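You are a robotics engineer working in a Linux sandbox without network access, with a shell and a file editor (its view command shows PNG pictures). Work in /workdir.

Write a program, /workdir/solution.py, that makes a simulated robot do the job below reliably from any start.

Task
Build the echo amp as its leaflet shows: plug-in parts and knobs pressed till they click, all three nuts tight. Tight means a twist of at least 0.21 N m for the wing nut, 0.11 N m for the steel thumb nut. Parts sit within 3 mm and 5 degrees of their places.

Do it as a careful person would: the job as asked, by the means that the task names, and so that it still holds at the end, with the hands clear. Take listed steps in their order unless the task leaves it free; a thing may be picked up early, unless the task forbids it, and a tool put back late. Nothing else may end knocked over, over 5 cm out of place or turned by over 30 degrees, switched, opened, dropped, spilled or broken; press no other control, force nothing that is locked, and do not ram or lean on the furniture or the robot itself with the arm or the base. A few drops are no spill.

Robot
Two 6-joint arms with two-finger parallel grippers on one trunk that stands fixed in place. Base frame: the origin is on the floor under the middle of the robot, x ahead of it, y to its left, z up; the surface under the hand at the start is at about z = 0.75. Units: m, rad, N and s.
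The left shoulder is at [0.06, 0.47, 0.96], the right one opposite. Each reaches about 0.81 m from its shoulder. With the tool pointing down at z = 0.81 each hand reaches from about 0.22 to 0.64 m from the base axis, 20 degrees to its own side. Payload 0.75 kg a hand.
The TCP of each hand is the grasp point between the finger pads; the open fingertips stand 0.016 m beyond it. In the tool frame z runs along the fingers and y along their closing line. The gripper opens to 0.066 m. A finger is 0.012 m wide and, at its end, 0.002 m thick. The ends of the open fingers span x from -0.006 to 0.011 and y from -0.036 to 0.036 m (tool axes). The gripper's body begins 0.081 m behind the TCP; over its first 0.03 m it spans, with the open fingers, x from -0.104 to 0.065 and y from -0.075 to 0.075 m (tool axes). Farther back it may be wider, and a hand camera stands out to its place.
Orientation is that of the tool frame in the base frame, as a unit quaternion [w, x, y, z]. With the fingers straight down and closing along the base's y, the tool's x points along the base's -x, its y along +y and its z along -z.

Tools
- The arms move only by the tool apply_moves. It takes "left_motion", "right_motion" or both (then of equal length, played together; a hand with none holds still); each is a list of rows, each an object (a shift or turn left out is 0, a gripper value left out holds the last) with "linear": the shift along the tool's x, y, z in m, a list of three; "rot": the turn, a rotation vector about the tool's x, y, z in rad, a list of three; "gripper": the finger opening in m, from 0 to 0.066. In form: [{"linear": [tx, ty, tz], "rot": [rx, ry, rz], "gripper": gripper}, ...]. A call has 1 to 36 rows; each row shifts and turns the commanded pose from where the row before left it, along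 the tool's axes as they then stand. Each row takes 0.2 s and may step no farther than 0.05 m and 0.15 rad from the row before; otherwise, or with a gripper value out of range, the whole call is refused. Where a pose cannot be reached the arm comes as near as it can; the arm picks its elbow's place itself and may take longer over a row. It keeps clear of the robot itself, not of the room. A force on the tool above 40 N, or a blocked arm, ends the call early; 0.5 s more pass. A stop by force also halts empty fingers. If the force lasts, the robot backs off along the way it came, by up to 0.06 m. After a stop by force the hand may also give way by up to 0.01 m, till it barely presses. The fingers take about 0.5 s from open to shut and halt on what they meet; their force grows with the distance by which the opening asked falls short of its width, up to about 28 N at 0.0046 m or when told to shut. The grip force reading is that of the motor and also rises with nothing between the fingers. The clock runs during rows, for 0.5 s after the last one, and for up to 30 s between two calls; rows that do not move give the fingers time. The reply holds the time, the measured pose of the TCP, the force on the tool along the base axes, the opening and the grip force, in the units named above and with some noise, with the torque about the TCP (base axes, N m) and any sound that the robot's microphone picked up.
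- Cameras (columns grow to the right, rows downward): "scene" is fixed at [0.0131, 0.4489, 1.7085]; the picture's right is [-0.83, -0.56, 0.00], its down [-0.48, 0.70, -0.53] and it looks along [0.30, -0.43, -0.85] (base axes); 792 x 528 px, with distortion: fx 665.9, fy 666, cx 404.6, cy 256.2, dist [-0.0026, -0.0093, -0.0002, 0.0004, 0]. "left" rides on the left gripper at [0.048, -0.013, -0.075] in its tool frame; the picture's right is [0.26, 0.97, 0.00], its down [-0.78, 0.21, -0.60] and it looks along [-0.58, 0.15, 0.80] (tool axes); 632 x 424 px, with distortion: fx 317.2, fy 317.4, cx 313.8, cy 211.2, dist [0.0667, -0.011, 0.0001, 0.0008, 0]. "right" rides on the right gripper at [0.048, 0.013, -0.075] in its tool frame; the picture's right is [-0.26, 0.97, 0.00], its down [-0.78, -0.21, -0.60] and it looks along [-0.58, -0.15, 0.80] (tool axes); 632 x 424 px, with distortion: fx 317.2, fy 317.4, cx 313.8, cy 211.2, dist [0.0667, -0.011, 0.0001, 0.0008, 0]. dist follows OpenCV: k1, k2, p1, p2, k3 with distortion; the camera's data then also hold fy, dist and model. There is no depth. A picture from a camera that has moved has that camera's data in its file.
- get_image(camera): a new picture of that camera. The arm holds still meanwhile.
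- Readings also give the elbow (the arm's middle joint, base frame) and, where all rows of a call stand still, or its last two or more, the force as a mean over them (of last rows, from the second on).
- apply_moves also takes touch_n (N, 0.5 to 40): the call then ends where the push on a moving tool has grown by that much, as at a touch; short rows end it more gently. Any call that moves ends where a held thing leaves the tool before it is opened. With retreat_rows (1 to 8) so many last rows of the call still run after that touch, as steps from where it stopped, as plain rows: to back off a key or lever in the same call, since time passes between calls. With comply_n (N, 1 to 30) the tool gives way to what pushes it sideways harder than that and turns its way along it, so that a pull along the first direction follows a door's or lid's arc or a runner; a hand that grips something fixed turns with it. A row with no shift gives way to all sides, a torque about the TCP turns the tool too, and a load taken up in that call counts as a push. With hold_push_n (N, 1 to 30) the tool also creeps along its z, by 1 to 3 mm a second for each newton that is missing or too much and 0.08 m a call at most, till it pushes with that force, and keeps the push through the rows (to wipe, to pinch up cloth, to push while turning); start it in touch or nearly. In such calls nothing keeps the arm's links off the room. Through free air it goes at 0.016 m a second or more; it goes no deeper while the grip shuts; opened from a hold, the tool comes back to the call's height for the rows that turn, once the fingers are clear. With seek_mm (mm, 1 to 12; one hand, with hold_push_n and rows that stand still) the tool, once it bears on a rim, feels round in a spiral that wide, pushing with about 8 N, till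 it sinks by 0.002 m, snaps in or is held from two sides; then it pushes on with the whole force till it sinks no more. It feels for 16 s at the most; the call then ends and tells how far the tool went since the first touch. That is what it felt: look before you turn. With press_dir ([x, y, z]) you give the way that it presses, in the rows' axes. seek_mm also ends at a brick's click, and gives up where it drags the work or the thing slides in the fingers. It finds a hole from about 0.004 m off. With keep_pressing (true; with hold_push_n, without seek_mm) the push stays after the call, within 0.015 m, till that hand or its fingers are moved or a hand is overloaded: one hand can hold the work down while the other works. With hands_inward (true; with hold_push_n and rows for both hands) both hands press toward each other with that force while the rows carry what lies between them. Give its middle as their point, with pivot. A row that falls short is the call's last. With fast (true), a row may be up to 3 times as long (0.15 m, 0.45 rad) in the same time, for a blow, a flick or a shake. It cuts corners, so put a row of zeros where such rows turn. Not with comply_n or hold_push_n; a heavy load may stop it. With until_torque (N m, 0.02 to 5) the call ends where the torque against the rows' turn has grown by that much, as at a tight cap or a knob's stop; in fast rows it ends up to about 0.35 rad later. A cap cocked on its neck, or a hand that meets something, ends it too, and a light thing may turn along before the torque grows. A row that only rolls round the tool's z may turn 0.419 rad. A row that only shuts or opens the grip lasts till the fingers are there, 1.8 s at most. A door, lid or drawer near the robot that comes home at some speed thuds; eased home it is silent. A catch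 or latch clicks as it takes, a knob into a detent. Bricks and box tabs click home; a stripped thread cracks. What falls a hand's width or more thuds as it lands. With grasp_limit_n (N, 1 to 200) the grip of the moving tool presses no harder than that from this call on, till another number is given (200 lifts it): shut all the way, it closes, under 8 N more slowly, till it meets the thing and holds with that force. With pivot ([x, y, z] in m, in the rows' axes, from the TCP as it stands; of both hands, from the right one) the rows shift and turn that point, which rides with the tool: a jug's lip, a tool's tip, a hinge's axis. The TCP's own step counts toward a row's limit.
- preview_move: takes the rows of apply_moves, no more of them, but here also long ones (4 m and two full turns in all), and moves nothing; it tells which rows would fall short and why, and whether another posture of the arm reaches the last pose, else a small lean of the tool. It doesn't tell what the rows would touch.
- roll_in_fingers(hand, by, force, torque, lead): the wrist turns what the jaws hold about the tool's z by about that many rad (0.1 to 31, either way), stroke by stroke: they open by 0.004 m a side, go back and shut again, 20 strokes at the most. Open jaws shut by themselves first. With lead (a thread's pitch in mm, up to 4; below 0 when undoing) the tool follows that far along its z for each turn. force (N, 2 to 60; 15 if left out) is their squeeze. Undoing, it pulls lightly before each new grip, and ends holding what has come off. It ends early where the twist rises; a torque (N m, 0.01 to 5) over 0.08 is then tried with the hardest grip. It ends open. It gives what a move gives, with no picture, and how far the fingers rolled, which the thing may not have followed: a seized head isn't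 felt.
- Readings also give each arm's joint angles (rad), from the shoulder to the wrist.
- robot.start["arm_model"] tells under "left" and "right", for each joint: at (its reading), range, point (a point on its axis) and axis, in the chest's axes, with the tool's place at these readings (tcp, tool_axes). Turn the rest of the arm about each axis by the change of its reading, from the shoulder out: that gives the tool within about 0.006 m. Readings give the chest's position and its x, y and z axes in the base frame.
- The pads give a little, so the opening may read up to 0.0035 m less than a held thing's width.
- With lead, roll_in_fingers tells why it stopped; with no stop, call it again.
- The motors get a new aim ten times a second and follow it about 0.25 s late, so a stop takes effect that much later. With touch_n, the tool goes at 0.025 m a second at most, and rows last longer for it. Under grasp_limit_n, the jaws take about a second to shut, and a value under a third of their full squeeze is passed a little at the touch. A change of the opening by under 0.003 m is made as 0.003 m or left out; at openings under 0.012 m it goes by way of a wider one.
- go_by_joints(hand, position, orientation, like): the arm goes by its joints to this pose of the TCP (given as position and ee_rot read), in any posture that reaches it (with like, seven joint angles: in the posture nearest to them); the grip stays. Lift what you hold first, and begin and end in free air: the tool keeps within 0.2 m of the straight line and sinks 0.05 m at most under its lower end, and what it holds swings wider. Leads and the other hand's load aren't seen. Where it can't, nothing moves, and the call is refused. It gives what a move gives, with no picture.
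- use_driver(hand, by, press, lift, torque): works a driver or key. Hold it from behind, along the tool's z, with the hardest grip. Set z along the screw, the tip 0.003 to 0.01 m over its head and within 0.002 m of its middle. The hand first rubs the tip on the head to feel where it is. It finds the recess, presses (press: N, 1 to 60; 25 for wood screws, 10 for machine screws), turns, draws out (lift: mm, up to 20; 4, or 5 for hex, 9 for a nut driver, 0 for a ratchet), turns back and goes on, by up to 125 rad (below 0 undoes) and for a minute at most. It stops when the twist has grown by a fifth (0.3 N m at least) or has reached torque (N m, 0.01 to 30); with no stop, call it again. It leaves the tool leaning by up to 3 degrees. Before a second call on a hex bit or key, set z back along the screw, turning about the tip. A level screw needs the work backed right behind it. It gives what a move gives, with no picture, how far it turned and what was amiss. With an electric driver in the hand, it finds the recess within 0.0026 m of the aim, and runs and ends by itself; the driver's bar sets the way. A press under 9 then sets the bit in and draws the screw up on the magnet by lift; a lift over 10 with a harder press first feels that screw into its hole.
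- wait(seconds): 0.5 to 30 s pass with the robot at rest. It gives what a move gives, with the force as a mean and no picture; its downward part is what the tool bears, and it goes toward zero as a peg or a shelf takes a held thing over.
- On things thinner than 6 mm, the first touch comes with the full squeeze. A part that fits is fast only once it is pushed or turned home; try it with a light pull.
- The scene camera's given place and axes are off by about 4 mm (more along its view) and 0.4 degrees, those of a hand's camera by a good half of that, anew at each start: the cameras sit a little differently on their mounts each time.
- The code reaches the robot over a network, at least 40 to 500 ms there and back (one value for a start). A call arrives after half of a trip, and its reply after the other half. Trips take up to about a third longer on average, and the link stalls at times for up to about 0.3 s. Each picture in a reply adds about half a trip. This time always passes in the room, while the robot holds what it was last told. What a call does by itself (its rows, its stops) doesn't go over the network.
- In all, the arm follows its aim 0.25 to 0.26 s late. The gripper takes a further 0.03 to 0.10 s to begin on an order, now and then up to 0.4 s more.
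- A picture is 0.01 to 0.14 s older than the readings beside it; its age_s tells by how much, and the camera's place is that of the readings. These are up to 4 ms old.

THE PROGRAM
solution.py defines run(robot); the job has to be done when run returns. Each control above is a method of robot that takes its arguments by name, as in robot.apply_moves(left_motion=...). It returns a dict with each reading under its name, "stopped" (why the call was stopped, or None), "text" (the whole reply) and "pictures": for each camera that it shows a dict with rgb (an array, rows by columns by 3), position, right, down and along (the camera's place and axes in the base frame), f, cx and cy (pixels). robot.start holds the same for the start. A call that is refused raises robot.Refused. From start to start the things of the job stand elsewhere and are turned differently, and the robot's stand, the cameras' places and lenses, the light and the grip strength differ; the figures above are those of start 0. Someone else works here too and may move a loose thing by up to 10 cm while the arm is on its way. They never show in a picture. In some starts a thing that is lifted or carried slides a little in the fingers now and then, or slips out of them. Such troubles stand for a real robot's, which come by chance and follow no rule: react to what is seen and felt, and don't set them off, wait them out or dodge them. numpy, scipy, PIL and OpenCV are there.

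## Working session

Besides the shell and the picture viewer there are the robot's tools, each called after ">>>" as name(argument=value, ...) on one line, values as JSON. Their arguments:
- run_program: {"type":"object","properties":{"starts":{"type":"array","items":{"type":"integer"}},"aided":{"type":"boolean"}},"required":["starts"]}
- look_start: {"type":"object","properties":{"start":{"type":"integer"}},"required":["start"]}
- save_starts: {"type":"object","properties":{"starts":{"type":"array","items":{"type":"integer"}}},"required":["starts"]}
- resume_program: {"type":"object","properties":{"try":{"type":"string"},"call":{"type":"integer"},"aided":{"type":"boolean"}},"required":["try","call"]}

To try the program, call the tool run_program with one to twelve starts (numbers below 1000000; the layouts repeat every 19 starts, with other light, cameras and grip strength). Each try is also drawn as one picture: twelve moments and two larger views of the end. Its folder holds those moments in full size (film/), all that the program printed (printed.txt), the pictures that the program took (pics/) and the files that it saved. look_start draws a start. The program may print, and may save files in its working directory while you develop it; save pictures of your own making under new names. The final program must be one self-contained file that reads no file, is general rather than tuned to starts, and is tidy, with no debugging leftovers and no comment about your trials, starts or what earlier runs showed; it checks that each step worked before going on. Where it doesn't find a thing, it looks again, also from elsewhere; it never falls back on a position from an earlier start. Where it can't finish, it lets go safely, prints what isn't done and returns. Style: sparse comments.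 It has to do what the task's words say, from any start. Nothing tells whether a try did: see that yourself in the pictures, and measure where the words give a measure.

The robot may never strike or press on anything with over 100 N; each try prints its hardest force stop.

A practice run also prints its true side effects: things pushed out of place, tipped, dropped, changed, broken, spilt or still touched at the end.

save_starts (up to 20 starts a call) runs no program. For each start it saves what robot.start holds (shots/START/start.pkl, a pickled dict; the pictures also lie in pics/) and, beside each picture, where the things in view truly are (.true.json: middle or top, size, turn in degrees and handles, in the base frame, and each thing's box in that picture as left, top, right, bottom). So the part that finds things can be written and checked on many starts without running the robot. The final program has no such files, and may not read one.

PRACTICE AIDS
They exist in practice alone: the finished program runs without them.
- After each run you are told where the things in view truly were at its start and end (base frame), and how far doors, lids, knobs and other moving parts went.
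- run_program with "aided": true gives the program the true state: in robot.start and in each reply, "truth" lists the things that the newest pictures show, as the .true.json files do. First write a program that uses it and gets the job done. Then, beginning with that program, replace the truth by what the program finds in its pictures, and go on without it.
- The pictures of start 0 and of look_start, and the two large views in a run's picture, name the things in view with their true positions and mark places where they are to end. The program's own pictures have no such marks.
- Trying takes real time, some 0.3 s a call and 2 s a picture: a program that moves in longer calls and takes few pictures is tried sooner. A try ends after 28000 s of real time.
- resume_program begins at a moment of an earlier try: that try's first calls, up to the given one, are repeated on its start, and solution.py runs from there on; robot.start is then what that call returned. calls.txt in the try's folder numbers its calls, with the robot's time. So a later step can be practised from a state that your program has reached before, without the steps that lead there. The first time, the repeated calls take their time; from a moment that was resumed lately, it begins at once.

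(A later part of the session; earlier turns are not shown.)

```bash
cd /workdir/dev; cat src/p1_geom.py src/p2_parts.py
```

```text
"""Builds the echo amp. Lengths are in mm, angles in rad, poses are 4 x 4 matrices."""
import itertools

import cv2
import numpy as np
from scipy.linalg import block_diag
from scipy.spatial import ConvexHull
from scipy.spatial.transform import Rotation

DEG = np.pi / 180
X, Y, Z = 0, 1, 2
UP = np.array([0.0, 0.0, 1.0])
TABLE_Z = 750.0
HANDS = ("left", "right")


class Failed(Exception):
    """A step did not work out."""


# ---------------------------------------------------------------- geometry

def norm(v):
    return np.sqrt((np.asarray(v, float) ** 2).sum(-1))


def unit(v):
    v = np.asarray(v, float)
    return v / np.maximum(norm(v), 1e-12)[..., None]


def wrap(angle, period=2 * np.pi):
    return (angle + period / 2) % period - period / 2


def turn(vector):
    return cv2.Rodrigues(np.asarray(vector, float))[0]


def turn_vector(R):
    return Rotation.from_matrix(R).as_rotvec()


def about(axis, angle):
    angle = np.asarray(angle, float)
    i, j = (axis + 1) % 3, (axis + 2) % 3
    R = np.zeros(angle.shape + (3, 3))
    R[..., axis, axis] = 1
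    R[..., i, i] = R[..., j, j] = np.cos(angle)
    R[..., j, i], R[..., i, j] = np.sin(angle), -np.sin(angle)
    return R


def skew(v):
    return np.array([[0, -v[2], v[1]], [v[2], 0, -v[0]], [-v[1], v[0], 0]])


def pose(p=(0, 0, 0), R=np.eye(3)):
    T = np.zeros(np.broadcast_shapes(np.shape(p)[:-1], np.shape(R)[:-2]) + (4, 4))
    T[..., :3, :3], T[..., :3, 3], T[..., 3, 3] = R, p, 1
    return T


def spin(angle):
    return pose(R=about(Z, angle))


def inverse(T):
    return pose(-T[:3, :3].T @ T[:3, 3], T[:3, :3].T)


def apply(T, points):
    return np.asarray(points, float) @ T[:3, :3].T + T[:3, 3]


def shifted(T, shift):
    return pose(T[..., :3, 3] + shift, T[..., :3, :3])


def raised(T, height):
    return shifted(T, height * UP)


def nudged(T, twist):
    """T shifted by twist[:3] and turned about its own origin by twist[3:], both in outer axes."""
    return pose(T[:3, 3] + twist[:3], turn(twist[3:]) @ T[:3, :3])


def twist_between(A, B):
    return np.r_[B[:3, 3] - A[:3, 3], turn_vector(B[:3, :3] @ A[:3, :3].T)]


def lever(origin, point):
    """Maps a twist about origin to the same twist about point."""
    A = np.eye(6)
    A[:3, 3:] = -skew(np.asarray(point) - origin)
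    return A


def spread(shift, angle):
    """Covariance of a twist from deviations in mm and degrees."""
    return np.diag(np.r_[np.ones(3) * shift, np.ones(3) * angle * DEG] ** 2)


def yaw_of(T):
    return np.arctan2(T[1, 0], T[0, 0])


def tilt_of(T):
    return np.arccos(np.clip(T[..., 2, 2], -1, 1))


class Shape:
    """A body made of convex solids, with sample points on its edges."""

    PLANES = 8

    def __init__(self, step):
        self.step = step
        self.solids, self.hulls, self.edges, self.drums = [], [], [], []

    def count(self, length):
        return max(1, int(round(length / self.step)))

    def line(self, a, b):
        a, b = np.array(a, float), np.array(b, float)
        n = self.count(norm(b - a))
        share = (np.arange(n)[:, None] + 0.7) / (n + 0.4)
        self.edges.append(np.c_[a + share * (b - a), np.tile(unit(b - a), (n, 1))])

    def circle(self, x, y, z, r):
        a = np.linspace(0, 2 * np.pi, max(10, self.count(2 * np.pi * r)), endpoint=False)
        c, s = np.cos(a), np.sin(a)
        self.edges.append(np.c_[x + r * c, y + r * s, z + 0 * a, -s, c, 0 * a])

    def add(self, planes, corners, colour, drum=(0, 0, 1e4, 0)):
        planes = np.array(planes, float)
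        planes = planes[np.arange(self.PLANES) % len(planes)]
        corners = np.array(corners, float)
        self.solids.append((planes, drum, colour, corners.min(0), corners.max(0)))
        self.hulls.append(corners)

    def box(self, x, y, width, depth, z0, z1, colour, edges=True):
        low, high = (x - width / 2, y - depth / 2, z0), (x + width / 2, y + depth / 2, z1)
        planes = np.r_[np.c_[np.eye(3), high], -np.c_[np.eye(3), low]]
        corners = np.array(list(itertools.product(*zip(low, high))))
        self.add(planes, corners, colour)
        for i, bit in itertools.product(range(8), (1, 2, 4)):
            if edges and not i & bit and (z1 - z0 > 0.5 or i & 1):
                self.line(corners[i], corners[i | bit])

    def drum(self, x, y, r, z0, z1, colour, bore=0, rims=(0, 1), sides=True):
        corners = [(x + r * np.cos(a), y + r * np.sin(a), z) for a in np.arange(12) * np.pi / 6 for z in (z0, z1)]
        self.add([(0, 0, 1, z1), (0, 0, -1, -z0)], corners, colour, (x, y, r, bore))
        for end in rims:
            self.circle(x, y, (z0, z1)[end], r)
        if bore:
            self.circle(x, y, z1, bore)
        if sides:
            n = self.count(z1 - z0)
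            self.drums += [(x, y, z0 + (k + 0.7) / (n + 0.4) * (z1 - z0), r) for k in range(n)]

    def spot(self, x, y, r, z, colour):
        self.drum(x, y, r, z, z + 0.02, colour, rims=(1,), sides=False)

    def frame(self, x, y, width, depth, wall, z0, z1, colour):
        for s in (-1, 1):
            self.box(x + s * (width - wall) / 2, y, wall, depth, z0, z1, colour, False)
            self.box(x, y + s * (depth - wall) / 2, width, wall, z0, z1, colour, False)
        for inset, z in itertools.product((0, wall), (z0, z1)):
            ring = [(x + i * (width / 2 - inset), y + j * (depth / 2 - inset), z)
                    for i, j in ((-1, -1), (1, -1), (1, 1), (-1, 1))]
            for k in range(4):
                self.line(ring[k - 1], ring[k])
                if z == z0 and not inset:
                    self.line(ring[k], (*ring[k][:2], z1))

    def wedge(self, corners, colour):
        planes = np.unique(ConvexHull(corners).equations.round(6), axis=0)
        self.add(planes * (1, 1, 1, -1), corners, colour)

    def done(self):
        planes, drums, colours, low, high = (np.array(a, float) for a in zip(*self.solids))
        self.planes, self.tubes, self.colours = planes, drums, colours
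        self.colour = colours[((high - low) * np.roll(high - low, 1, 1)).sum(1).argmax()]
        self.centres, self.radii = (low + high) / 2, norm(high - low) / 2
        self.low, self.high = low.min(0), high.max(0)
        self.middle, self.radius = (self.low + self.high) / 2, norm(self.high - self.low) / 2
        self.edges = np.vstack(self.edges) if self.edges else np.zeros((0, 6))
        self.drums = np.array(self.drums, float).reshape(-1, 4)
        return self

    def outline(self, eye):
        """Edge points and their tangents, with the drums' silhouettes as seen from eye."""
        rows = [self.edges]
        to_eye = eye[:2] - self.drums[:, :2]
        bearing = np.arctan2(to_eye[:, 1], to_eye[:, 0])
        half = np.arccos(np.minimum(self.drums[:, 3] / np.maximum(norm(to_eye), 1e-6), 1))
        for a in (bearing - half, bearing + half):
            points = self.drums[:, :3] + self.drums[:, 3:] * np.c_[np.cos(a), np.sin(a), 0 * a]
            rows.append(np.c_[points, np.tile(UP, (len(a), 1))])
        rows = np.vstack(rows)
        return rows[:, :3], rows[:, 3:]

    def cast(self, eye, rays):
        """First hits of unit rays: which rays, how far, on which solid, with which normal."""
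        offset = self.centres - eye
        along = rays @ offset.T
        i, j = np.nonzero((offset ** 2).sum(1) - along ** 2 < self.radii ** 2)
        d, planes, rows = rays[i], self.planes[j], np.arange(len(i))
        rate = np.einsum("pkc,pc->pk", planes[..., :3], d) + 1e-12
        t = (self.planes[..., 3] - self.planes[..., :3] @ eye)[j] / rate
        entries = np.where(rate < 0, t, -np.inf)
        first = entries.argmax(1)
        enter, leave = entries[rows, first], np.where(rate > 0, t, np.inf).min(1)
        normal = planes[rows, first, :3]
        start, flat = eye[:2] - self.tubes[j, :2], d[:, :2]
        a, b = (flat ** 2).sum(1) + 1e-12, (start * flat).sum(1)
        base = b * b - a * (start ** 2).sum(1)
        outer, inner = (np.sqrt(np.maximum(base + a * self.tubes[j, k] ** 2, 0)) for k in (2, 3))
        on_side = (-b - outer) / a > enter
        enter, leave = np.maximum(enter, (-b - outer) / a), np.minimum(leave, (-b + outer) / a)
        in_bore = np.abs(enter * a + b) < inner
        enter = np.where(in_bore, (-b + inner) / a, enter)
        radial = unit(np.c_[start + enter[:, None] * flat, 0 * a])
        normal = np.where(in_bore[:, None], -radial, np.where(on_side[:, None], radial, normal))
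        hit = np.nonzero((enter < leave) & (enter > 0))[0]
        hit = hit[np.lexsort((enter[hit], i[hit]))]
        hit = hit[np.diff(i[hit], prepend=-1) > 0]
        return i[hit], enter[hit], j[hit], normal[hit]


# ---------------------------------------------------------------- the kit

# Colours are red, green, blue and the finish: 1 mirrors its surroundings, -1 is rounded and shows no creases.
BENCH = (215, 202, 172, 0)
BLACK = (45, 44, 44, 0)
WHITE = (235, 230, 222, 0)
STEEL = (175, 175, 172, 1)
PLATE = (150, 155, 160, 1)
SILVER = (190, 192, 190, 1)
BORE = (75, 70, 55, 0)
BRASS = (190, 140, 45, 0)
COPPER = (190, 95, 35, -1)
GREEN = (50, 125, 70, 0)
POT = (55, 125, 92, 0)
BLUE = (60, 110, 210, 0)
NAVY = (52, 66, 125, 0)
RED = (205, 60, 52, 0)
BROWN = (185, 125, 60, 0)
ORANGE = (250, 160, 60, 0)
YELLOW = (225, 200, 50, 0)

POST = (-62, 30)
STUDS = [(-88, -16), (88, -16)]
SHAFTS = [(x, -46) for x in (-57, -19, 19, 57)]
SOCKETS = {"sink": (2, 18, 44.6, 18.6, BLACK), "relay": (41, 14, 19.6, 23.5, BLACK),
           "blue": (-12, -10, 11.5, 30.5, BLUE), "red": (14, -10, 11.5, 30.5, RED),
           "fuse": (39, -10, 23.6, 9.7, WHITE)}
CAP_SOCKETS = [(-40, 13), (-40, -11)]


def chassis_shape():
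    s = Shape(3.0)
    s.box(0, 0, 207, 138.6, 6.6, 7, PLATE)
    s.frame(0, 0, 200, 132, 2.4, 7, 13.1, PLATE)
    s.step = 1.5
    for i, j in itertools.product((-1, 0, 1), (-1, 1)):
        s.drum(34 + 53 * i, 30 + 22 * j, 4, 7, 17.1, WHITE)
    for i in (-1, 1):
        s.drum(34 + 53 * i, 8, 1.85, 17.1, 21.5, WHITE, rims=())
        s.drum(71 * i, -40, 1.85, 30, 34, WHITE, rims=())
    for i in (-1, 0, 1):
        s.box(71 * i, -46, 7.9, 23.9, 7, 30, WHITE)
    for x, y in STUDS:
        s.drum(x, y, 3.8, 7, 59.6, BRASS)
        s.drum(x, y, 2.45, 59.6, 72, STEEL, rims=())
    s.drum(*POST, 8.05, 7, 25, BLACK, rims=(0,))
    s.drum(*POST, 4.5, 25, 31, BLACK, rims=(), sides=False)
    s.drum(*POST, 2.85, 31, 53, STEEL, rims=())
    return s.done()


def main_shape():
    s = Shape(2.0)
    s.box(0, 0, 116, 55.8, 0, 1.6, GREEN)
    for i in (-1, 1):
        s.spot(53 * i, -22, 2.2, 1.6, SILVER)
    for x, y in CAP_SOCKETS:
        s.drum(x, y, 10.55, 1.6, 6.25, BLACK, bore=8.25)
    for x, y, width, depth, colour in SOCKETS.values():
        s.frame(x, y, width, depth, 1.95, 1.6, 6.25, colour)
    return s.done()


def tone_shape():
    s = Shape(2.0)
    s.box(0, 0, 152, 26, 0, 1.6, BROWN)
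    for i in (-1, 1):
        s.spot(71 * i, 6, 2.25, 1.6, SILVER)
    for x, _ in SHAFTS:
        s.box(x, 0, 13.5, 13.5, 1.6, 11.4, POT)
        s.drum(x, 0, 3, 11.4, 45, STEEL)
    s.box(0, 9.4, 14, 5, 1.6, 7.6, WHITE)
    return s.done()


def hood_shape():
    s = Shape(4.0)
    s.box(0, 0, 205, 137.2, 0, 54, NAVY)
    s.step = 1.5
    for x, y in SHAFTS:
        s.spot(x, y, 4.7, 54, (12, 12, 14, 1))
    for x, y in STUDS:
        s.spot(x, y, 3.55, 54, (12, 12, 14, 1))
    for i in (-1, 1):
        s.drum(42 * i, 6, 4.6, 54, 76, STEEL, rims=(0,))
    s.box(0, 6, 84, 9.2, 79.5, 88.5, STEEL, False)
    return s.done()


def ring_shape():
    s = Shape(2.0)
    s.drum(0, 0, 28, 7, 18, YELLOW)
    s.drum(0, 0, 27.9, 7.1, 21, COPPER, rims=(), sides=False)
    s.drum(0, 0, 27.1, 2.6, 24.2, COPPER, rims=(1,), sides=False)
    s.drum(0, 0, 21, 0, 26, COPPER, rims=(), sides=False)
    return s.done()


def disc_shape():
    s = Shape(1.5)
    s.drum(0, 0, 23, 0, 2, STEEL, rims=(1,), sides=False)
    s.drum(0, 0, 8, 2, 8.7, STEEL)
    s.spot(0, 0, 3.45, 8.7, BORE)
    return s.done()


def wing_shape():
    s = Shape(1.2)
    s.drum(0, 0, 6.5, 0, 9, STEEL)
    s.spot(0, 0, 3.2, 9, BORE)
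    for i in (-1, 1):
        s.box(11 * i, 0, 10, 2.4, 3, 13, STEEL)
    return s.done()


def nut_shape():
    s = Shape(1.2)
    s.drum(0, 0, 6.95, 0, 10, STEEL)
    s.spot(0, 0, 2.8, 10, BORE)
    return s.done()


def knob_shape():
    s = Shape(1.2)
    s.drum(0, 0, 9.5, 0, 14.8, BLACK)
    s.drum(0, 0, 8.6, 14.8, 16, BLACK, rims=(), sides=False)
    s.spot(0, 0, 7.55, 16, SILVER)
    return s.done()


def cap_shape():
    s = Shape(1.2)
    s.drum(0, 0, 7.85, 0.4, 25.7, NAVY)
    s.drum(0, 0, 6.9, 0, 25.95, NAVY, rims=(), sides=False)
    s.spot(0, 0, 6.2, 26, SILVER)
    return s.done()


def relay_shape():
    s = Shape(1.2)
    s.box(0, 0, 15, 18.8, 0, 16.8, ORANGE)
    return s.done()


def fuse_shape():
    s = Shape(1.2)
    s.box(0, 0, 18.8, 4.8, 0, 17, YELLOW)
    for i in (-1, 1):
        s.box(5 * i, 0, 3.2, 1.7, 17, 17.05, SILVER)
    return s.done()


def sink_shape():
    s = Shape(2.0)
    s.box(0, 0, 40, 3, 0, 32, STEEL)
    for x in np.linspace(-19.4, 19.4, 9):
        s.box(x, 0, 1.2, 14, 0, 32, STEEL)
    return s.done()


def module_shape(colour, chip):
    s = Shape(1.2)
    s.box(0, 0, 7, 26, 0, 9, BLACK)
    s.box(0, 0, 1.6, 26, 9, 31, colour)
    s.box(0, 0, 5.2, 12, 15, 25.5, chip)
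    return s.done()


# A finger's cross sections from its tip back: z, x from and to, and its inner and outer face.
FINGER = [(16, -1.3, 7.5, 0, 2), (-15, -12.5, 15, 3, 15.1), (-45, -26, 29, 3, 27), (-78, -26, 29, 0, 30)]


def finger_shape(side, margin):
    s = Shape(1.5)
    rings = [[(x, side * u, z + margin) for x in (x0 - margin, x1 + margin) for u in (inner, outer + margin)]
             for z, x0, x1, inner, outer in FINGER]
    for near, far in zip(rings, rings[1:]):
        s.wedge(near + far, BLACK)
    for k in (0, 3):
        s.line(rings[0][k], rings[1][k])
    s.line(rings[0][0], rings[0][2])
    return s.done()


TIP = 16.0
PINCH = np.array([3.0, 0.0, 11.0])
DOWN = np.diag([-1.0, 1.0, -1.0])
LEANS = (0, 8, -8, 16, -16, 24, -24, 32, -32)
LYING_LEANS = (90, -90, 78, -78, 66, -66, 42)


class Kind:
    """A sort of part. Each pinch is a point, the heading of the closing line and the width there."""

    def __init__(self, name, shape, turns=1, pinches=(), lies=False, weight=0.0, ahead=3.0):
        self.name, self.shape, self.weight, self.lies = name, shape, weight, lies
        self.turns = spin(np.arange(turns) * 2 * np.pi / turns)
        self.rests = [np.eye(4)] + ([pose((0, 0, shape.high[Y]), about(X, np.pi / 2))] if lies else [])
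        yaws = spin(np.arange(24) * np.pi / 12)
        self.poses = np.concatenate([yaws[:24 // turns]] + [yaws @ rest for rest in self.rests[1:]])
        grips = []
        for k, (point, heading, width) in enumerate(pinches):
            for flip in (0, 180)[:2 if turns % 2 else 1]:
                for lean in LEANS + (LYING_LEANS if lies and not k else ()):
                    R = about(Z, (heading + flip - 90) * DEG) @ DOWN @ about(Y, lean * DEG)
                    T = pose(point - R @ (ahead, 0, PINCH[Z]), R)
                    if abs(lean) > 35:
                        side = -np.sign(R[Y, Z])
                        sunk = -shape.high[Y] + 0.8 - (side * apply(T, [(-2, 0, 16), (8, 0, 16)])[:, Y]).min()
                        T = shifted(T, (0, side * max(sunk, 0), 0))
                    grips.append((T, width))
        self.grips = np.array([T for T, _ in grips])
        self.widths = np.array([width for _, width in grips])


CHASSIS = Kind("chassis", chassis_shape(), 1, [((0, -46, 22), 0, 8), ((0, -46, 22), 90, 24)])
RING = Kind("ring transformer", ring_shape(), 24, [((0, 0, 13), 0, 56)], weight=2.0)
DISC = Kind("clamp disc", disc_shape(), 24, [((0, 0, 7.8), 0, 16)])
WING = Kind("wing nut", wing_shape(), 2, [((0, 0, 8), 90, 13)], ahead=1.0)
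TONE = Kind("tone board", tone_shape(), 1, [((x, 0, 8), 90, 13.5) for x in (-19, 19)])
MAIN = Kind("main board", main_shape(), 1, [((0, 0, 2.5), 90, 56)])
CAP = Kind("capacitor", cap_shape(), 24, [((0, 0, 17), 0, 16)], lies=True)
RELAY = Kind("relay", relay_shape(), 2, [((0, 0, 12), 0, 15), ((0, 0, 12), 90, 19)])
FUSE = Kind("fuse", fuse_shape(), 2, [((0, 0, 12), 0, 19), ((0, 0, 12), 90, 5)], lies=True)
SINK = Kind("heat sink", sink_shape(), 2, [((0, 0, 21), 0, 40), ((0, 0, 24), 90, 14)], lies=True)
BLUE_MODULE = Kind("blue module", module_shape(BLUE, BLACK), 2, [((0, 0, 22), 0, 5), ((0, 0, 24), 90, 24)])
RED_MODULE = Kind("red module", module_shape(RED, SILVER), 2, [((0, 0, 22), 0, 5), ((0, 0, 24), 90, 24)])
HOOD = Kind("hood", hood_shape(), 1, [((0, 6, 83), 90, 9)], weight=2.5)
NUT = Kind("thumb nut", nut_shape(), 24, [((0, 0, 6.5), 0, 14)], ahead=1.0)
KNOB = Kind("knob", knob_shape(), 24, [((0, 0, 9), 0, 19)])
```

```bash
cd /workdir/dev; cat src/p3_vision.py src/p4_filter.py
```

```text
# ---------------------------------------------------------------- seeing

# Stresses differences of hue over those of brightness, which shadows make too.
HUES = np.float32(np.eye(3) - 0.67 * np.outer(unit(BENCH[:3]), unit(BENCH[:3])))


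def shade(rgb):
    """Two hues and the brightness of colours, as logarithms against the table's."""
    logs = np.log((np.asarray(rgb, np.float32)[..., :3] + 14) / (np.float32(BENCH[:3]) + 14))
    return logs @ np.float32([[1, 0, 1 / 3], [-1, -1, 1 / 3], [0, 1, 1 / 3]])


def strangeness(shades):
    """From 0 for bare table, lit or in shadow, to 1 for anything else."""
    light = np.maximum(shades[..., 2] - 0.15, 0) / 0.08 + np.maximum(-0.55 - shades[..., 2], 0) / 0.2
    return 1 - np.exp(-(((shades[..., 0] / 0.04) ** 2 + (shades[..., 1] / 0.06) ** 2) ** 2 + light ** 2))


def likeness(shades, colour):
    """How well shades of a picture pass for a colour."""
    colour = np.asarray(colour, np.float32)
    own, mirrors = shade(colour), colour[..., 3] > 0
    hue = np.where(mirrors, 0.16, 0.13 + 0.3 * np.hypot(own[..., 0], own[..., 1]))
    off = shades - own
    return np.exp(-(off[..., 0] ** 2 + off[..., 1] ** 2) / hue ** 2 - (off[..., 2] / np.where(mirrors, 1.1, 0.65)) ** 2)


def pixel_grid(columns, rows):
    return np.stack(np.meshgrid(columns, rows), -1).astype(np.float32)


class Lens:
    def __init__(self, picture):
        self.focal = np.array([picture["f"], picture.get("fy", picture["f"])], float)
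        self.centre = np.array([picture["cx"], picture["cy"]], float)
        self.dist = np.array(picture.get("dist", np.zeros(5)), float)
        self.size = np.array(picture["rgb"].shape[1::-1])

    def bend(self, n):
        k1, k2, p1, p2, k3 = self.dist
        x, y = n[..., 0], n[..., 1]
        r2 = np.minimum(x * x + y * y, 3.0)
        gain = 1 + r2 * (k1 + r2 * (k2 + r2 * k3))
        return np.stack([x * gain + 2 * p1 * x * y + p2 * (r2 + 2 * x * x),
                         y * gain + 2 * p2 * x * y + p1 * (r2 + 2 * y * y)], -1)

    def project(self, points):
        return self.bend(points[..., :2] / np.maximum(points[..., 2:], 1.0)) * self.focal + self.centre

    def rays(self, pixels):
        target = (np.asarray(pixels, float) - self.centre) / self.focal
        n = target
        for _ in range(4):
            n = n + target - self.bend(n)
        return unit(np.concatenate([n, np.ones_like(n[..., :1])], -1))

    def inside(self, pixels, margin=2):
        return ((pixels > margin) & (pixels < self.size - 1 - margin)).all(-1)


def sample(image, pixels):
    pixels = np.asarray(pixels, np.float32)
    return cv2.remap(image, pixels[..., 0], pixels[..., 1], cv2.INTER_LINEAR, borderMode=cv2.BORDER_CONSTANT)


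class Fit:
    """A pose found in a picture, with what the picture alone tells about it."""

    def __init__(self, T, info=None, pull=None, share=0.0, count=0):
        self.T, self.share, self.count = T, share, count
        self.info = np.zeros((6, 6)) if info is None else info
        self.pull = np.zeros(6) if pull is None else pull


class View:
    """A picture, the pose of its camera and the bodies (shape, pose) of the hand that took it."""

    def __init__(self, picture, camera, own=(), gain=(1, 1, 1)):
        self.lens, self.camera, self.own = Lens(picture), camera, list(own)
        self.gain = self.balance(picture["rgb"], np.float32(gain))
        self.image = picture["rgb"] * self.gain
        self.slopes = [cv2.Scharr(self.image, -1, dx, 1 - dx, scale=1 / 32) for dx in (1, 0)]

    def balance(self, rgb, gain):
        """The gains that give the table its known colour."""
        pixels = pixel_grid(*(np.arange(4, size, 8) for size in self.lens.size))
        x, y, _ = self.on_level(pixels, TABLE_Z).T
        colours = rgb[4::8, 4::8][((x > 260) & (x < 560) & (y > -540) & (y < 430)).T]
        for tolerance in (0.14, 0.06, 0.03):
            shades = shade(colours * gain)
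            bare = (norm(shades[:, :2]) < tolerance) & (shades[:, 2] > -0.6)
            if bare.sum() > 200:
                gain = gain * np.float32(BENCH[:3] / np.median(colours[bare] * gain, axis=0))
        return gain

    def project(self, points):
        return self.lens.project(apply(inverse(self.camera), points))

    def rays(self, pixels):
        return self.lens.rays(pixels) @ self.camera[:3, :3].T

    def on_level(self, pixels, z):
        rays, eye = self.rays(pixels), self.camera[:3, 3]
        return eye + rays * (z - eye[2]) / np.minimum(rays[..., 2:], -1e-3)

    def shows(self, point, radius=0.0):
        local = apply(inverse(self.camera), point)
        return local[Z] > 20 and self.lens.inside(self.lens.project(local), -radius * self.lens.focal[0] / local[Z])

    def hand_bodies(self):
        return [(shape, self.camera @ T) for shape, T in self.own]

    def cover(self, bodies):
        """Marks the pixels that these bodies or the hand cover."""
        mask = np.zeros(self.lens.size[::-1], np.uint8)
        for shape, T in list(bodies) + self.hand_bodies():
            for hull in shape.hulls if self.shows(apply(T, shape.middle), shape.radius) else ():
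                cv2.fillConvexPoly(mask, cv2.convexHull(self.project(apply(T, hull)).round().astype(np.int32)), 1)
        return mask

    def render(self, rays, bodies):
        """Along each ray: the distance, the index of the body (-1 for the table) and its colour."""
        eye = self.camera[:3, 3]
        depth, index = np.full(len(rays), 1e5), np.full(len(rays), -1)
        colour = np.tile(np.array(BENCH, float), (len(rays), 1))
        for k, (shape, T) in enumerate(bodies):
            offset = apply(T, shape.middle) - eye
            near = np.nonzero(offset @ offset - (rays @ offset) ** 2 < shape.radius ** 2)[0]
            if len(near):
                i, t, solid, normal = shape.cast(apply(inverse(T), eye), rays[near] @ T[:3, :3])
                front = t < depth[near[i]]
                i = near[i[front]]
                depth[i], index[i], colour[i] = t[front], k, shape.colours[solid[front]]
                colour[i, :3] *= np.where(colour[i, 3] < 0, 0.9, 0.76 + 0.24 * normal[front] @ T[2, :3])[:, None]
        return depth, index, colour

    def normals(self, points, tangents):
        pixels = self.project(points)
        step = self.project(points + 0.1 * tangents) - pixels
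        return pixels, unit(step[:, ::-1] * (1, -1)), 10 * norm(step)

    def edges(self, shape, T, others, most=700):
        """The shape's visible edge points with the step in colour that is expected across them."""
        eye = self.camera[:3, 3]
        local, tangents = shape.outline(apply(inverse(T), eye))
        points = apply(T, local)
        pixels, normals, scale = self.normals(points, tangents @ T[:3, :3].T)
        lot = np.arange(len(points)) * 0.6180339887 % 1
        ahead = (points - eye) @ self.camera[:3, 2] > 20
        keep = np.nonzero(ahead & self.lens.inside(pixels) & (lot < scale * shape.step / 2.5))[0]
        bodies = [(shape, T)] + list(others) + self.hand_bodies()
        depth = self.render(unit(points[keep] - eye), bodies)[0]
        keep = keep[depth > norm(points[keep] - eye) - 0.6]
        keep = keep[np.argsort(lot[keep])[:most]]
        sides = pixels[keep] + normals[keep] * np.array([1.0, -1.0])[:, None, None]
        depth, index, colour = self.render(self.rays(sides.reshape(-1, 2)), bodies)
        depth, index, colour = depth.reshape(2, -1), index.reshape(2, -1), colour.reshape(2, -1, 4)
        step = colour[0, :, :3] - colour[1, :, :3]
        shiny = (colour[..., 3].max(0) > 0) | ((index > len(others)).any(0) & (norm(step) < 110))
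        hidden = ((index > 0) & (depth < norm(points[keep] - eye) - 2)).any(0)
        good = (norm(step) > 8) & ~hidden
        sure = np.where(shiny | (norm(step) < 45), 0, norm(step) / (norm(step @ HUES) ** 2 + 1))[:, None] * (step @ HUES)
        self.kept = keep[good]
        return local[keep[good]], tangents[keep[good]], sure[good]

    def response(self, pixels, normals, sure):
        """Strength of the expected edge at pixels (edges by places by 2)."""
        slope = sum(sample(s, pixels) * n[:, None, None] for s, n in zip(self.slopes, normals.T.astype(np.float32)))
        hues = slope @ HUES
        size, hue_size = (np.sqrt(np.einsum("npc,npc->np", s, s)) for s in (slope, hues))
        signed = np.einsum("npc,nc->np", hues, sure.astype(np.float32))
        return np.where(sure.any(1)[:, None], np.maximum(1.4 * signed - 0.4 * hue_size * norm(sure)[:, None], 0), size)

    def best_shift(self, pixels, normals, sure, reach):
        """The shift in the picture, within reach pixels, under which the edges match best."""
        pick = np.arange(0, len(pixels), max(1, len(pixels) // 110))
        pixels, normals, sure = pixels[pick], normals[pick], sure[pick]
        steps = np.arange(-reach, reach + 0.1, 1.5 if reach < 25 else 2.0)
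        shifts = np.stack(np.meshgrid(steps, steps), -1).reshape(-1, 2)
        shifts = shifts[norm(shifts) <= reach]
        spots = pixels[:, None] + shifts
        strength = self.response(spots, normals, sure)
        across = self.response(spots, normals[:, ::-1] * (1, -1), 0 * sure)
        strength = np.maximum(strength - 0.6 * across, 0)
        score = (strength / (strength + 8)).mean(0) * (1 - 0.1 * (norm(shifts) / reach) ** 2)
        return shifts[score.argmax()], score.max()

    def jacobian(self, points, origin):
        """How pixels move under a twist about origin."""
        local = apply(inverse(self.camera), points)
        n = local[:, :2] / local[:, 2:]
        axes = self.camera[:3, :3].T
        scale = self.lens.focal * (1 + 2 * self.lens.dist[0] * (n ** 2).sum(1, keepdims=True)) / local[:, 2:]
        by_shift = (axes[:2] - n[..., None] * axes[2]) * scale[..., None]
        return np.concatenate([by_shift, np.cross((points - origin)[:, None], by_shift)], 2)

    def track(self, shape, prior, cov, others=(), reach=0, start=None):
        """Fits the shape's edges to the picture; cov is the covariance of a twist away from prior."""
        T = prior if start is None else start
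        stiffness = np.linalg.inv(cov + spread(0.01, 0.005))
        fit = Fit(T)
        for radius in [0] * (reach > 0) + [8.0] * (reach > 12 and shape.radius > 50) + [4.0, 2.5, 1.6]:
            if radius != 1.6:
                local, tangents, sure = self.edges(shape, T, others, 700 if radius == 2.5 else 300)
            if len(local) < 8:
                return Fit(T)
            points = apply(T, local)
            pixels, normals, _ = self.normals(points, tangents @ T[:3, :3].T)
            J = self.jacobian(points, T[:3, 3])
            away = twist_between(prior, T)
            if not radius:
                shift, _ = self.best_shift(pixels, normals, sure, reach)
                J = J.reshape(-1, 6) / np.sqrt(len(local))
                want = np.tile(shift, len(local)) / np.sqrt(len(local))
                T = nudged(T, np.linalg.solve(J.T @ J + stiffness, J.T @ want - stiffness @ away))
                continue
            J = np.einsum("nc,ncj->nj", normals, J)
            offsets = np.arange(-radius - 0.5, radius + 0.6, 0.5)
            strength = self.response(pixels[:, None] + offsets[:, None] * normals[:, None], normals, sure)
            left, mid, right = strength[:, :-2], strength[:, 1:-1], strength[:, 2:]
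            peaks = np.where((mid >= left) & (mid > right), mid / (mid + 8), 0)
            places = offsets[1:-1] + 0.25 * (right - left) / np.maximum(2 * mid - left - right, 1e-3)
            twist, rows = np.zeros(6), np.arange(len(local))
            for width in np.linspace(radius, 0.35 * radius, 5):
                miss = places - (J @ twist)[:, None]
                merit = peaks ** 2 / (1 + (miss / width) ** 2) ** 2
                best = merit.argmax(1)
                weight, found = 2 * merit[rows, best], np.where(peaks[rows, best] > 0, places[rows, best], 0)
                info, pull = J.T @ (J * weight[:, None]), J.T @ (weight * found)
                twist = np.linalg.solve(info + stiffness, pull - stiffness @ away)
            T = nudged(T, twist)
            matched = (np.abs(found - J @ twist) < 1.0) & (peaks[rows, best] > 0.3)
            share = np.average(matched, weights=np.where(sure.any(1), 1, 0.4))
            fit = Fit(T, info, pull - info @ twist, share, int(matched.sum()))
            fit.debug = (self.kept, pixels + normals * found[:, None], normals, weight, matched)
        return fit


# ---------------------------------------------------------------- knowing where things are

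class Filter:
    """One Kalman filter over the errors of the arms and the poses of all things."""

    def __init__(self):
        self.cov, self.frames = np.zeros((0, 0)), []

    def add(self, frame, cov):
        first = len(self.cov)
        self.cov = block_diag(self.cov, cov)
        self.frames.append(frame)
        return slice(first, len(self.cov))

    def doubt(self, H):
        return H @ self.cov @ H.T

    def update(self, H, info, pull):
        """Takes in a measurement of H @ state, given as information matrix and vector."""
        cross = self.cov @ H.T
        gain = cross @ np.linalg.inv(np.eye(len(H)) + info @ H @ cross)
        self.cov = self.cov - gain @ info @ cross.T
        self.cov = (self.cov + self.cov.T) / 2
        step = gain @ pull
        for frame in self.frames:
            frame.correct(step[frame.slot])

    def remap(self, slot, rows, noise):
        """The state in slot becomes rows @ state, plus noise."""
        F = np.eye(len(self.cov))
        F[slot] = rows
        self.cov = F @ self.cov @ F.T
        self.cov[slot, slot] += noise


class Frame:
    """A pose that rides on a parent frame, or stands in the room."""

    def __init__(self, kalman, parent, local, cov):
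        self.kalman, self.parent, self.local = kalman, parent, local
        self.slot = kalman.add(self, cov)

    @property
    def T(self):
        return self.parent.T @ self.local if self.parent else self.local

    @property
    def place(self):
        return self.T[:3, 3]

    def axes(self):
        return np.kron(np.eye(2), self.parent.T[:3, :3] if self.parent else np.eye(3))

    def jacobian(self):
        J = np.zeros((6, len(self.kalman.cov)))
        if self.parent:
            J = lever(self.parent.place, self.place) @ self.parent.jacobian()
        J[:, self.slot] += self.axes()
        return J

    def against(self, other, point=None):
        """How the state moves this frame as seen from the other: a twist about point, in room axes."""
        point = self.place if point is None else point
        J = lever(self.place, point) @ self.jacobian()
        return J - lever(other.place, point) @ other.jacobian() if other else J

    def correct(self, step):
        self.local = nudged(self.local, step)

    def attach(self, parent):
        rows, T = self.against(parent), self.T
        self.parent, self.local = parent, inverse(parent.T) @ T if parent else T
        self.kalman.remap(self.slot, self.axes().T @ rows, 0)

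    def reset(self, parent, local, cov):
        self.parent, self.local = parent, local
        self.kalman.remap(self.slot, 0, cov)

    def loosen(self, cov):
        """Adds doubt, given in room axes."""
        self.kalman.cov[self.slot, self.slot] += self.axes().T @ cov @ self.axes()
```

```bash
cd /workdir/dev; cat src/p5_arm.py src/p6_room.py
```

```text
# ---------------------------------------------------------------- the arms

UPPER_ARM = np.array([59.55, 0.0, 300.0])
FOREARM, HAND_LENGTH = 300.0, 199.7
LOWEST = np.array([-3.0, -1.7, 0.0, -3.0, 0.25, -3.0])
HIGHEST = np.array([3.0, 1.2, 3.05, 3.0, 2.17, 3.0])
STRETCH = norm(UPPER_ARM) + FOREARM
WOBBLE = spread(0.25, 0.06)
HOP = 12.0
SWAY = 0.02
# A joint trails its aim by the sag, and by the friction band against its motion.
SAG = np.array([0, -18, -8, 0, 0, 0]) * 1e-3
BAND = np.array([2.5, 14, 9, 5, 5, 4]) * 1e-3
STIFFNESS = np.array([43, 265, 106, 10.4, 37, 10.4]) * 1e3


def chain(q):
    """Tool poses from the shoulder for joint angles (..., 6), with the joints' points and axes."""
    waist = about(Z, q[..., 0])
    fore = waist @ about(Y, q[..., 1] + q[..., 2])
    rolled = fore @ about(Z, q[..., 3])
    hand = rolled @ about(Y, q[..., 4]) @ about(Z, q[..., 5])
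    elbow = waist @ about(Y, q[..., 1]) @ UPPER_ARM
    wrist = elbow + FOREARM * fore[..., Z]
    points = np.stack([0 * elbow, 0 * elbow, elbow, wrist, wrist, wrist], -2)
    axes = np.stack([waist[..., Z], waist[..., Y], waist[..., Y], fore[..., Z], rolled[..., Y], hand[..., Z]], -2)
    return pose(wrist + HAND_LENGTH * hand[..., Z], hand), points, axes


def joints_for(T):
    """Joint angles for tool poses from the shoulder, and the reach to spare (below 0: out of reach)."""
    wrist = T[..., :3, 3] - HAND_LENGTH * T[..., :3, Z]
    upper, bend = norm(UPPER_ARM), np.arctan2(UPPER_ARM[X], UPPER_ARM[Z])
    elbow = np.arccos(np.clip((norm(wrist) ** 2 - upper ** 2 - FOREARM ** 2) / (2 * upper * FOREARM), -1, 1))
    waist = np.arctan2(wrist[..., Y], wrist[..., X])
    shoulder = np.arctan2(norm(wrist[..., :2]), wrist[..., Z]) - bend
    shoulder = shoulder - np.arctan2(FOREARM * np.sin(elbow), upper + FOREARM * np.cos(elbow))
    M = np.swapaxes(about(Z, waist) @ about(Y, shoulder + elbow + bend), -1, -2) @ T[..., :3, :3]
    q = np.stack([waist, shoulder, elbow + bend, np.arctan2(M[..., 1, 2], M[..., 0, 2]),
                  np.arccos(np.clip(M[..., 2, 2], -1, 1)), np.arctan2(M[..., 2, 1], -M[..., 2, 0])], -1)
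    return q, np.minimum(STRETCH - norm(wrist), 200 * np.minimum(q - LOWEST, HIGHEST - q).min(-1))


def trail(motion):
    return SAG + BAND * np.tanh(motion / 0.006)


def camera_pose(picture):
    u, _, vt = np.linalg.svd(np.array([picture[k] for k in ("right", "down", "along")], float).T)
    return pose(1000 * np.array(picture["position"], float), u @ vt)


class Arm(Frame):
    """An arm as the frame of its tool. Its state: joint offsets, joint sag and what those leave unexplained."""

    def __init__(self, robot, kalman, name):
        self.robot, self.kalman, self.name, self.parent = robot, kalman, name, None
        start = robot.start
        model, chest = start["arm_model"][name], 1000 * np.array(start["chest position"])
        self.shoulder = 1000 * np.array(model["point"][1]) + chest.round()
        self.signs = np.array([-1, 1, 1, -1, 1, -1]) if name == "left" else np.ones(6)
        self.state = np.zeros(18)
        sag = np.array([0, 0.08, 0.2, 0.5, 0.5, 0]) * DEG
        self.slot = kalman.add(self, block_diag(np.eye(6) * (1.5 * DEG) ** 2, np.diag(sag ** 2), WOBBLE))
        self.held, self.width, self.load, self.opening, self.heard, self.parked = None, 0.0, 0.0, 66.0, "", False
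        self.read, self.q, self.lead, self.offset, self.gain = None, None, np.zeros(6), np.zeros(6), (1, 1, 1)
        self.take_in(start)
        self.read = pose(1000 * np.array(model["tcp"]) + chest.round(), Rotation.from_matrix(
            np.array(model["tool_axes"]).T).as_matrix())
        self.mount = inverse(self.read) @ camera_pose(start["pictures"][name])
        self.aim = self.exact_joints()
        self.camera = Frame(kalman, self, self.mount, spread(2.5, 0.25))
        self.refresh()

    def take_in(self, reply):
        w, x, y, z = reply[f"{self.name}_ee_rot"]
        self.reply = reply
        self.q = np.array(reply[f"{self.name}_joint angles"])[[0, 1, 3, 4, 5, 6]] * self.signs
        self.gap = 1000 * reply[f"{self.name}_finger_gap"]
        self.force = np.array(reply[f"{self.name}_contact_force"])
        self.moved_to(pose(1000 * np.array(reply[f"{self.name}_position"]), Rotation.from_quat([x, y, z, w]).as_matrix()))

    def moved_to(self, read):
        if self.read is not None:
            step = twist_between(self.read, read)
            self.forget(norm(step[:3]) / 150 + norm(step[3:]) / 1.5)
        self.read = read
        self.refresh()

    def forget(self, amount):
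        kept, last = np.exp(-amount), slice(self.slot.stop - 6, self.slot.stop)
        self.state[12:] *= kept
        self.kalman.cov[last] *= kept
        self.kalman.cov[:, last] *= kept
        self.kalman.cov[last, last] += (1 - kept ** 2) * WOBBLE

    def torques(self, q):
        T, points, axes = chain(q)
        masses = [(points[2], 9, 2), (points[3], 6, 3), (apply(T, (-20, 0, -85)), 6, 6), (T[:3, 3], self.load, 6)]
        return sum(weight / 1000 * (axes * np.cross(at - points, -UP)).sum(1) * (np.arange(6) < carriers)
                   for at, weight, carriers in masses)

    def bend(self, q):
        return self.state[:6] + self.state[6:12] * self.torques(q)

    def twists(self, q):
        T, points, axes = chain(q)
        return np.c_[np.cross(axes, T[:3, 3] - points), axes].T

    def refresh(self):
        unread = inverse(chain(self.q)[0]) @ shifted(self.read, -self.shoulder)
        self.local = nudged(shifted(chain(self.q + self.bend(self.q))[0] @ unread, self.shoulder), self.state[12:])

    def jacobian(self):
        J, twists = np.zeros((6, len(self.kalman.cov))), self.twists(self.q + self.bend(self.q))
        J[:, self.slot] = np.c_[twists, twists * self.torques(self.q), np.eye(6)]
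        return J

    def correct(self, step):
        self.state += step
        self.refresh()

    def exact_joints(self):
        """The joint readings, made finer by the pose reading."""
        weight = np.r_[np.full(3, 1 / 0.04), np.full(3, 1 / 6e-4)]
        J = self.twists(self.q) * weight[:, None]
        miss = twist_between(shifted(chain(self.q)[0], self.shoulder), self.read) * weight
        return self.q + np.linalg.solve(J.T @ J + np.eye(6) / 3e-4 ** 2, J.T @ miss)

    def spare_reach(self, T):
        return joints_for(shifted(T, -self.shoulder))[1]

    def joints(self, T):
        """The joint readings at which the tool truly has this pose."""
        q = joints_for(shifted(nudged(T, -self.state[12:]), -self.shoulder))[0]
        return q - self.bend(q)

    def call(self, control, **arguments):
        reply = getattr(self.robot, control)(**arguments)
        self.take_in(reply)
        self.heard += "".join(line for line in reply["text"].splitlines() if line.startswith("heard"))
        if "out of reach" in reply["text"]:
            reply = dict(reply, stopped="out of reach")
        if reply["stopped"]:
            self.aim = self.exact_joints()
            if self.held and "left the tool" in reply["stopped"]:
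                raise Failed(f"the {self.held.name} slipped out")
        return reply

    def follow(self, path, opening=None, **options):
        """Plays joint aims as rows, one after another. Returns the last reply."""
        aims = [self.aim]
        for q in path:
            fine = chain(np.linspace(aims[-1], q, 21))[0]
            shift, swing = norm(np.diff(fine[:, :3, 3], axis=0)), norm(np.diff(fine[:, :3, :3], axis=0)).max(1)
            count = int(max(20 * shift.max() / 46, 20 * swing.max() / 0.12, np.abs(q - aims[-1]).max() / 0.14)) + 1
            aims += list(np.linspace(aims[-1], q, count + 1)[1:])
        poses = chain(np.array(aims))[0]
        steps = [inverse(a) @ b for a, b in zip(poses, poses[1:])]
        self.opening = self.opening if opening is None else opening
        rows = [{"linear": (s[:3, 3] / 1000).tolist(), "rot": turn_vector(s[:3, :3]).tolist(),
                 "gripper": float(self.opening) / 1000} for s in steps]
        for first in range(0, len(rows), 36):
            self.aim = aims[min(first + 36, len(rows))]
            reply = self.call("apply_moves", **{f"{self.name}_motion": rows[first:first + 36]}, **options)
            if reply["stopped"]:
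                break
        return reply

    def grip(self, opening, **options):
        return self.follow([self.aim], opening, **options)

    def line(self, A, B, pace=25.0):
        """Joint angles along a straight way from one true pose to another."""
        step = twist_between(A, B)
        count = int(max(norm(step[:3]) / pace, norm(step[3:]) / 0.1)) + 1
        return [self.joints(nudged(A, step * (k + 1) / count)) for k in range(count)]

    def go(self, q):
        """One smooth move of the joints to these aims."""
        T = shifted(chain(q)[0], self.shoulder)
        x, y, z, w = Rotation.from_matrix(T[:3, :3]).as_quat()
        before, self.aim = self.aim, q
        try:
            return self.call("go_by_joints", hand=self.name, position=(T[:3, 3] / 1000).tolist(),
                             orientation=[w, x, y, z], like=np.insert(q * self.signs, 2, 0).tolist())
        except self.robot.Refused:
            self.aim = before
            return self.follow([q, q])

    def reach(self, T):
        q = self.joints(T)
        return self.go(q + self.lead + trail(q - self.exact_joints()))

    def land(self, T, learn=0.5):
        """Comes down to T from a hop in which all joints move. They trail alike each time, so it learns."""
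        q = self.joints(T)
        J = (lever(T[:3, 3], apply(T, PINCH)) @ self.twists(q))[:3]
        sway = np.r_[1, -np.linalg.solve(J[:, 1:4], J[:, 0]), 0, 2.5]
        size = self.held.shape.radius if self.held else 1
        up = self.joints(raised(T, HOP)) + SWAY * sway * min(1, 3.2 / np.abs(sway).max(), 80 / size)
        self.go(up + self.lead + trail(up - q))
        self.offset = self.lead + trail(q - up)
        self.go(q + self.offset)
        self.lead = self.lead + learn * np.clip(q - self.exact_joints(), -0.006, 0.006)

    def sink(self, depth):
        """Goes on straight down after a landing."""
        q = self.aim - self.offset
        return self.go(joints_for(raised(chain(q)[0], -depth))[0] + self.offset)

    def lean_on(self, force, point):
        """Leads the joints so that the tool, where it stands, bears on this point with this force."""
        wrench = np.r_[force, np.cross(point - self.place, force)]
        return self.twists(self.q).T @ wrench / STIFFNESS

    def rise(self, height):
        start, short = self.T, 0.0
        for _ in range(int(height / 40) + 4):
            if self.place[Z] > start[Z, 3] + height - 3:
                return
            part = min(height, self.place[Z] - start[Z, 3] + 40)
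            self.reach(raised(start, part + short))
            short = np.clip(short + start[Z, 3] + part - self.place[Z], 0, 15)

    def twist(self, idle, peak, steady):
        """Rolls by half a turn, or up to a peak or steady torque beyond idle. The joint is a spring: its lag tells the torque."""
        start, turned, torques = self.aim, 0.0, []
        while turned < np.pi:
            turned = min(turned + (0.13 if torques and torques[-1] > 0.6 * peak else 0.45), np.pi)
            self.go(start + turned * np.eye(6)[5])
            torques.append((self.aim - self.exact_joints())[5] * STIFFNESS[5] / 1000 - idle)
            if torques[-1] > peak or len(torques) > 2 and np.mean(torques[-3:]) > steady:
                self.go(np.r_[self.aim[:5], self.exact_joints()[5]])
                break
        return np.array(torques)

    def picture(self):
        picture = self.robot.get_image(camera=self.name)["pictures"][self.name]
        self.moved_to(camera_pose(picture) @ inverse(self.mount))
        return picture


# ---------------------------------------------------------------- room to move

def skin(near, far, pace):
    """Points on the sides of a frustum between two rectangles (z, x from, x to, y from, y to)."""
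    points = []
    for z, x0, x1, y0, y1 in np.linspace(near, far, int(abs(far[0] - near[0]) / pace) + 2):
        points += [(x, y, z) for x in np.linspace(x0, x1, int((x1 - x0) / pace) + 2) for y in (y0, y1)]
        points += [(x, y, z) for y in np.linspace(y0, y1, int((y1 - y0) / pace) + 2)[1:-1] for x in (x0, x1)]
    return np.array(points)


def block(x0, x1, y0, y1, z0, z1, pace=11):
    axes = [np.linspace(a, b, int((b - a) / pace) + 2) for a, b in ((x0, x1), (y0, y1))]
    return np.r_[[(x, y, z1) for x in axes[0] for y in axes[1]], skin((z0, x0, x1, y0, y1), (z1, x0, x1, y0, y1), 22)]


TIP_POINTS = skin((16, -3, 9, 0, 2.3), (-15, -13, 16, 0, 15.5), 3.5)
SHANK_POINTS = np.r_[skin(FINGER[1], FINGER[2], 7), skin(FINGER[2], FINGER[3], 12)]
BODY_POINTS = np.r_[block(-20, 32, -75, 75, -110, -78), block(40, 66, -27, 27, -95, -68),
                    block(-104, -60, -22, 22, -135, -88), block(-40, 40, -40, 40, -230, -110, 40)]
TRUNK = ((120, -600, 600), (155, -600, -340), (155, 340, 600))
TIGHT, EASY, WIDE = (1, 3, 7), (4, 8, 14), (14, 14, 22)


class Room:
    """A height map of the table and what stands on it, also grown sideways by some margins."""

    CORNER, SIZE = np.array([100, -900]), (850, 1700)

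    def __init__(self, ground, bodies):
        self.maps = {0: ground.copy()}
        for x, y0, y1 in TRUNK:
            self.stamp(self.maps[0], np.array([(0, y0, 1100), (x, y0, 1100), (x, y1, 1100), (0, y1, 1100)]))
        for shape, T in bodies:
            for hull in shape.hulls:
                self.stamp(self.maps[0], apply(T, hull))
        grown = self.maps[0]
        for margin in range(1, max(WIDE) + 1):
            grown = cv2.dilate(grown, cv2.getStructuringElement(cv2.MORPH_CROSS if margin % 2 == 0 else cv2.MORPH_RECT, (3, 3)))
            if margin in TIGHT + EASY + WIDE:
                self.maps[margin] = grown

    @classmethod
    def stamp(cls, heights, points):
        cells = np.clip((points[:, :2] - cls.CORNER).round().astype(np.int32), 0, np.array(cls.SIZE) - 1)
        low, high = cells.min(0), cells.max(0) + 1
        mask = np.zeros(high - low, np.uint8)
        cv2.fillConvexPoly(mask, cv2.convexHull(np.ascontiguousarray((cells - low)[:, ::-1])), 1)
        patch = heights[low[0]:high[0], low[1]:high[1]]
        np.maximum(patch, mask * np.float32(points[:, Z].max()), out=patch)

    @classmethod
    def cells(cls, points):
        return tuple(np.clip((points[..., k] - cls.CORNER[k] + 0.5).astype(np.int32), 0, cls.SIZE[k] - 1) for k in (X, Y))

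    def above(self, poses, points, margin):
        """For each pose, how far the lowest of its points stays above the map."""
        poses = poses.astype(np.float32)
        placed = points.astype(np.float32) @ np.swapaxes(poses[:, :3, :3], 1, 2) + poses[:, None, :3, 3]
        return (placed[..., Z] - self.maps[margin][self.cells(placed)]).min(1)

    def clearance(self, poses, opening, margins):
        """For each tool pose, how far the hand could still sink."""
        least = self.above(poses, BODY_POINTS, margins[2]) - margins[2]
        for side in (-1, 1):
            fingers = shifted(poses, side * np.reshape(opening, (-1, 1)) / 2 * poses[:, :3, Y])
            for points, margin, spare in ((TIP_POINTS, margins[0], -1.5), (SHANK_POINTS, margins[1], margins[1])):
                least = np.minimum(least, self.above(fingers, points * (1, side, 1), margin) - spare)
        return least

    def free_radius(self, points):
        """How far these points are from the nearest thing or table edge."""
        radii = cv2.distanceTransform((self.maps[0] == TABLE_Z).astype(np.uint8), cv2.DIST_L2, 3)
        return radii[self.cells(points)]

    def opening(self, T, width):
        """The widest handy opening round a thing of this width."""
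        for slack, margins in ((9, EASY), (7, EASY), (5, EASY), (5, TIGHT), (4, TIGHT)):
            if self.clearance(T[None], opening_for(width, slack), margins)[0] >= 0:
                return opening_for(width, slack)
        return opening_for(width, 3)


def opening_for(width, slack):
    return np.minimum(66.0, width + 2 * slack)


def grasp_costs(room, arm, poses, widths, lean_cost):
    """How awkward each tool pose is for this arm; infinite where it is out of reach or room."""
    shape, poses = poses.shape[:-2], poses.reshape(-1, 4, 4)
    widths, lean = np.broadcast_to(widths, shape).ravel(), np.pi - tilt_of(poses)
    cost = np.full(len(poses), np.inf)
    left = np.nonzero((lean < 56 * DEG) & (np.abs(poses[:, Z, Y]) < 0.15))[0]
    spare = np.minimum(arm.spare_reach(poses[left]), arm.spare_reach(raised(poses[left], 40)) + 2)
    left, spare = left[spare > 14], spare[spare > 14]
    cost[left] = lean_cost * (lean[left] / (16 * DEG)) ** 2 + 2 * np.maximum(1 - spare / 50, 0) ** 2
    for slack, margins, fine in ((7, EASY, 1.0), (4, EASY, 2.0), (3, TIGHT, np.inf)):
        if len(left):
            left = left[room.clearance(poses[left], opening_for(widths[left], slack), margins) < 0]
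            cost[left] += fine
    return cost.reshape(shape)


def hoisted(arm, T, height, drawn_in):
    """T lifted to a height and drawn toward the shoulder as far as the reach asks, or farther."""
    T = raised(T, max(height - T[Z, 3], 0))
    wrist = apply(T, (0, 0, -HAND_LENGTH)) - arm.shoulder
    most = np.sqrt(max((STRETCH - 15) ** 2 - wrist[Z] ** 2, 1)) - drawn_in
    return shifted(T, -np.r_[unit(wrist[:2]), 0] * max(norm(wrist[:2]) - most, 0))


def route(room, arm, goal, opening, cargo):
    """Joint angles that lead to the goal over everything; cargo holds points of what the hand carries."""
    start, best = arm.T, (-np.inf, None)
    for height, drawn_in in itertools.product((0, 850, 890, 930, 980, 1040), (0, 120)):
        A, B = hoisted(arm, start, height, drawn_in), hoisted(arm, goal, height, drawn_in)
        if min(arm.spare_reach(A), arm.spare_reach(B)) < -10:
            continue
        a, b = arm.joints(A), arm.joints(B)
        path = arm.line(start, A) + list(np.linspace(a, b, int(np.abs(b - a).max() / 0.04) + 2)) + arm.line(B, goal)
        poses = shifted(chain(np.array(path) + arm.bend(a))[0], arm.shoulder)
        away = np.minimum(*(np.maximum(norm((poses - end)[:, :2, 3]), 100 * norm((poses - end)[:, :3, :3]).max(1))
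                            for end in (start, goal)))
        spare = np.inf
        for chosen, margins, rise in ((away > 20, WIDE, 22), ((away > 6) & (away <= 20), EASY, 8)):
            if chosen.any():
                spare = min(spare, room.clearance(poses[chosen], opening, margins).min() - rise)
                if len(cargo):
                    spare = min(spare, room.above(poses[chosen], cargo, margins[1]).min() - rise)
        if spare > best[0]:
            best = spare, (arm.line(start, A, 40) if A is not start else []) + [a, b] + arm.line(B, goal, 40)
        if spare > 0:
            break
    if best[0] < -15:
        raise Failed("no free way for the arm")
    return best[1]
```

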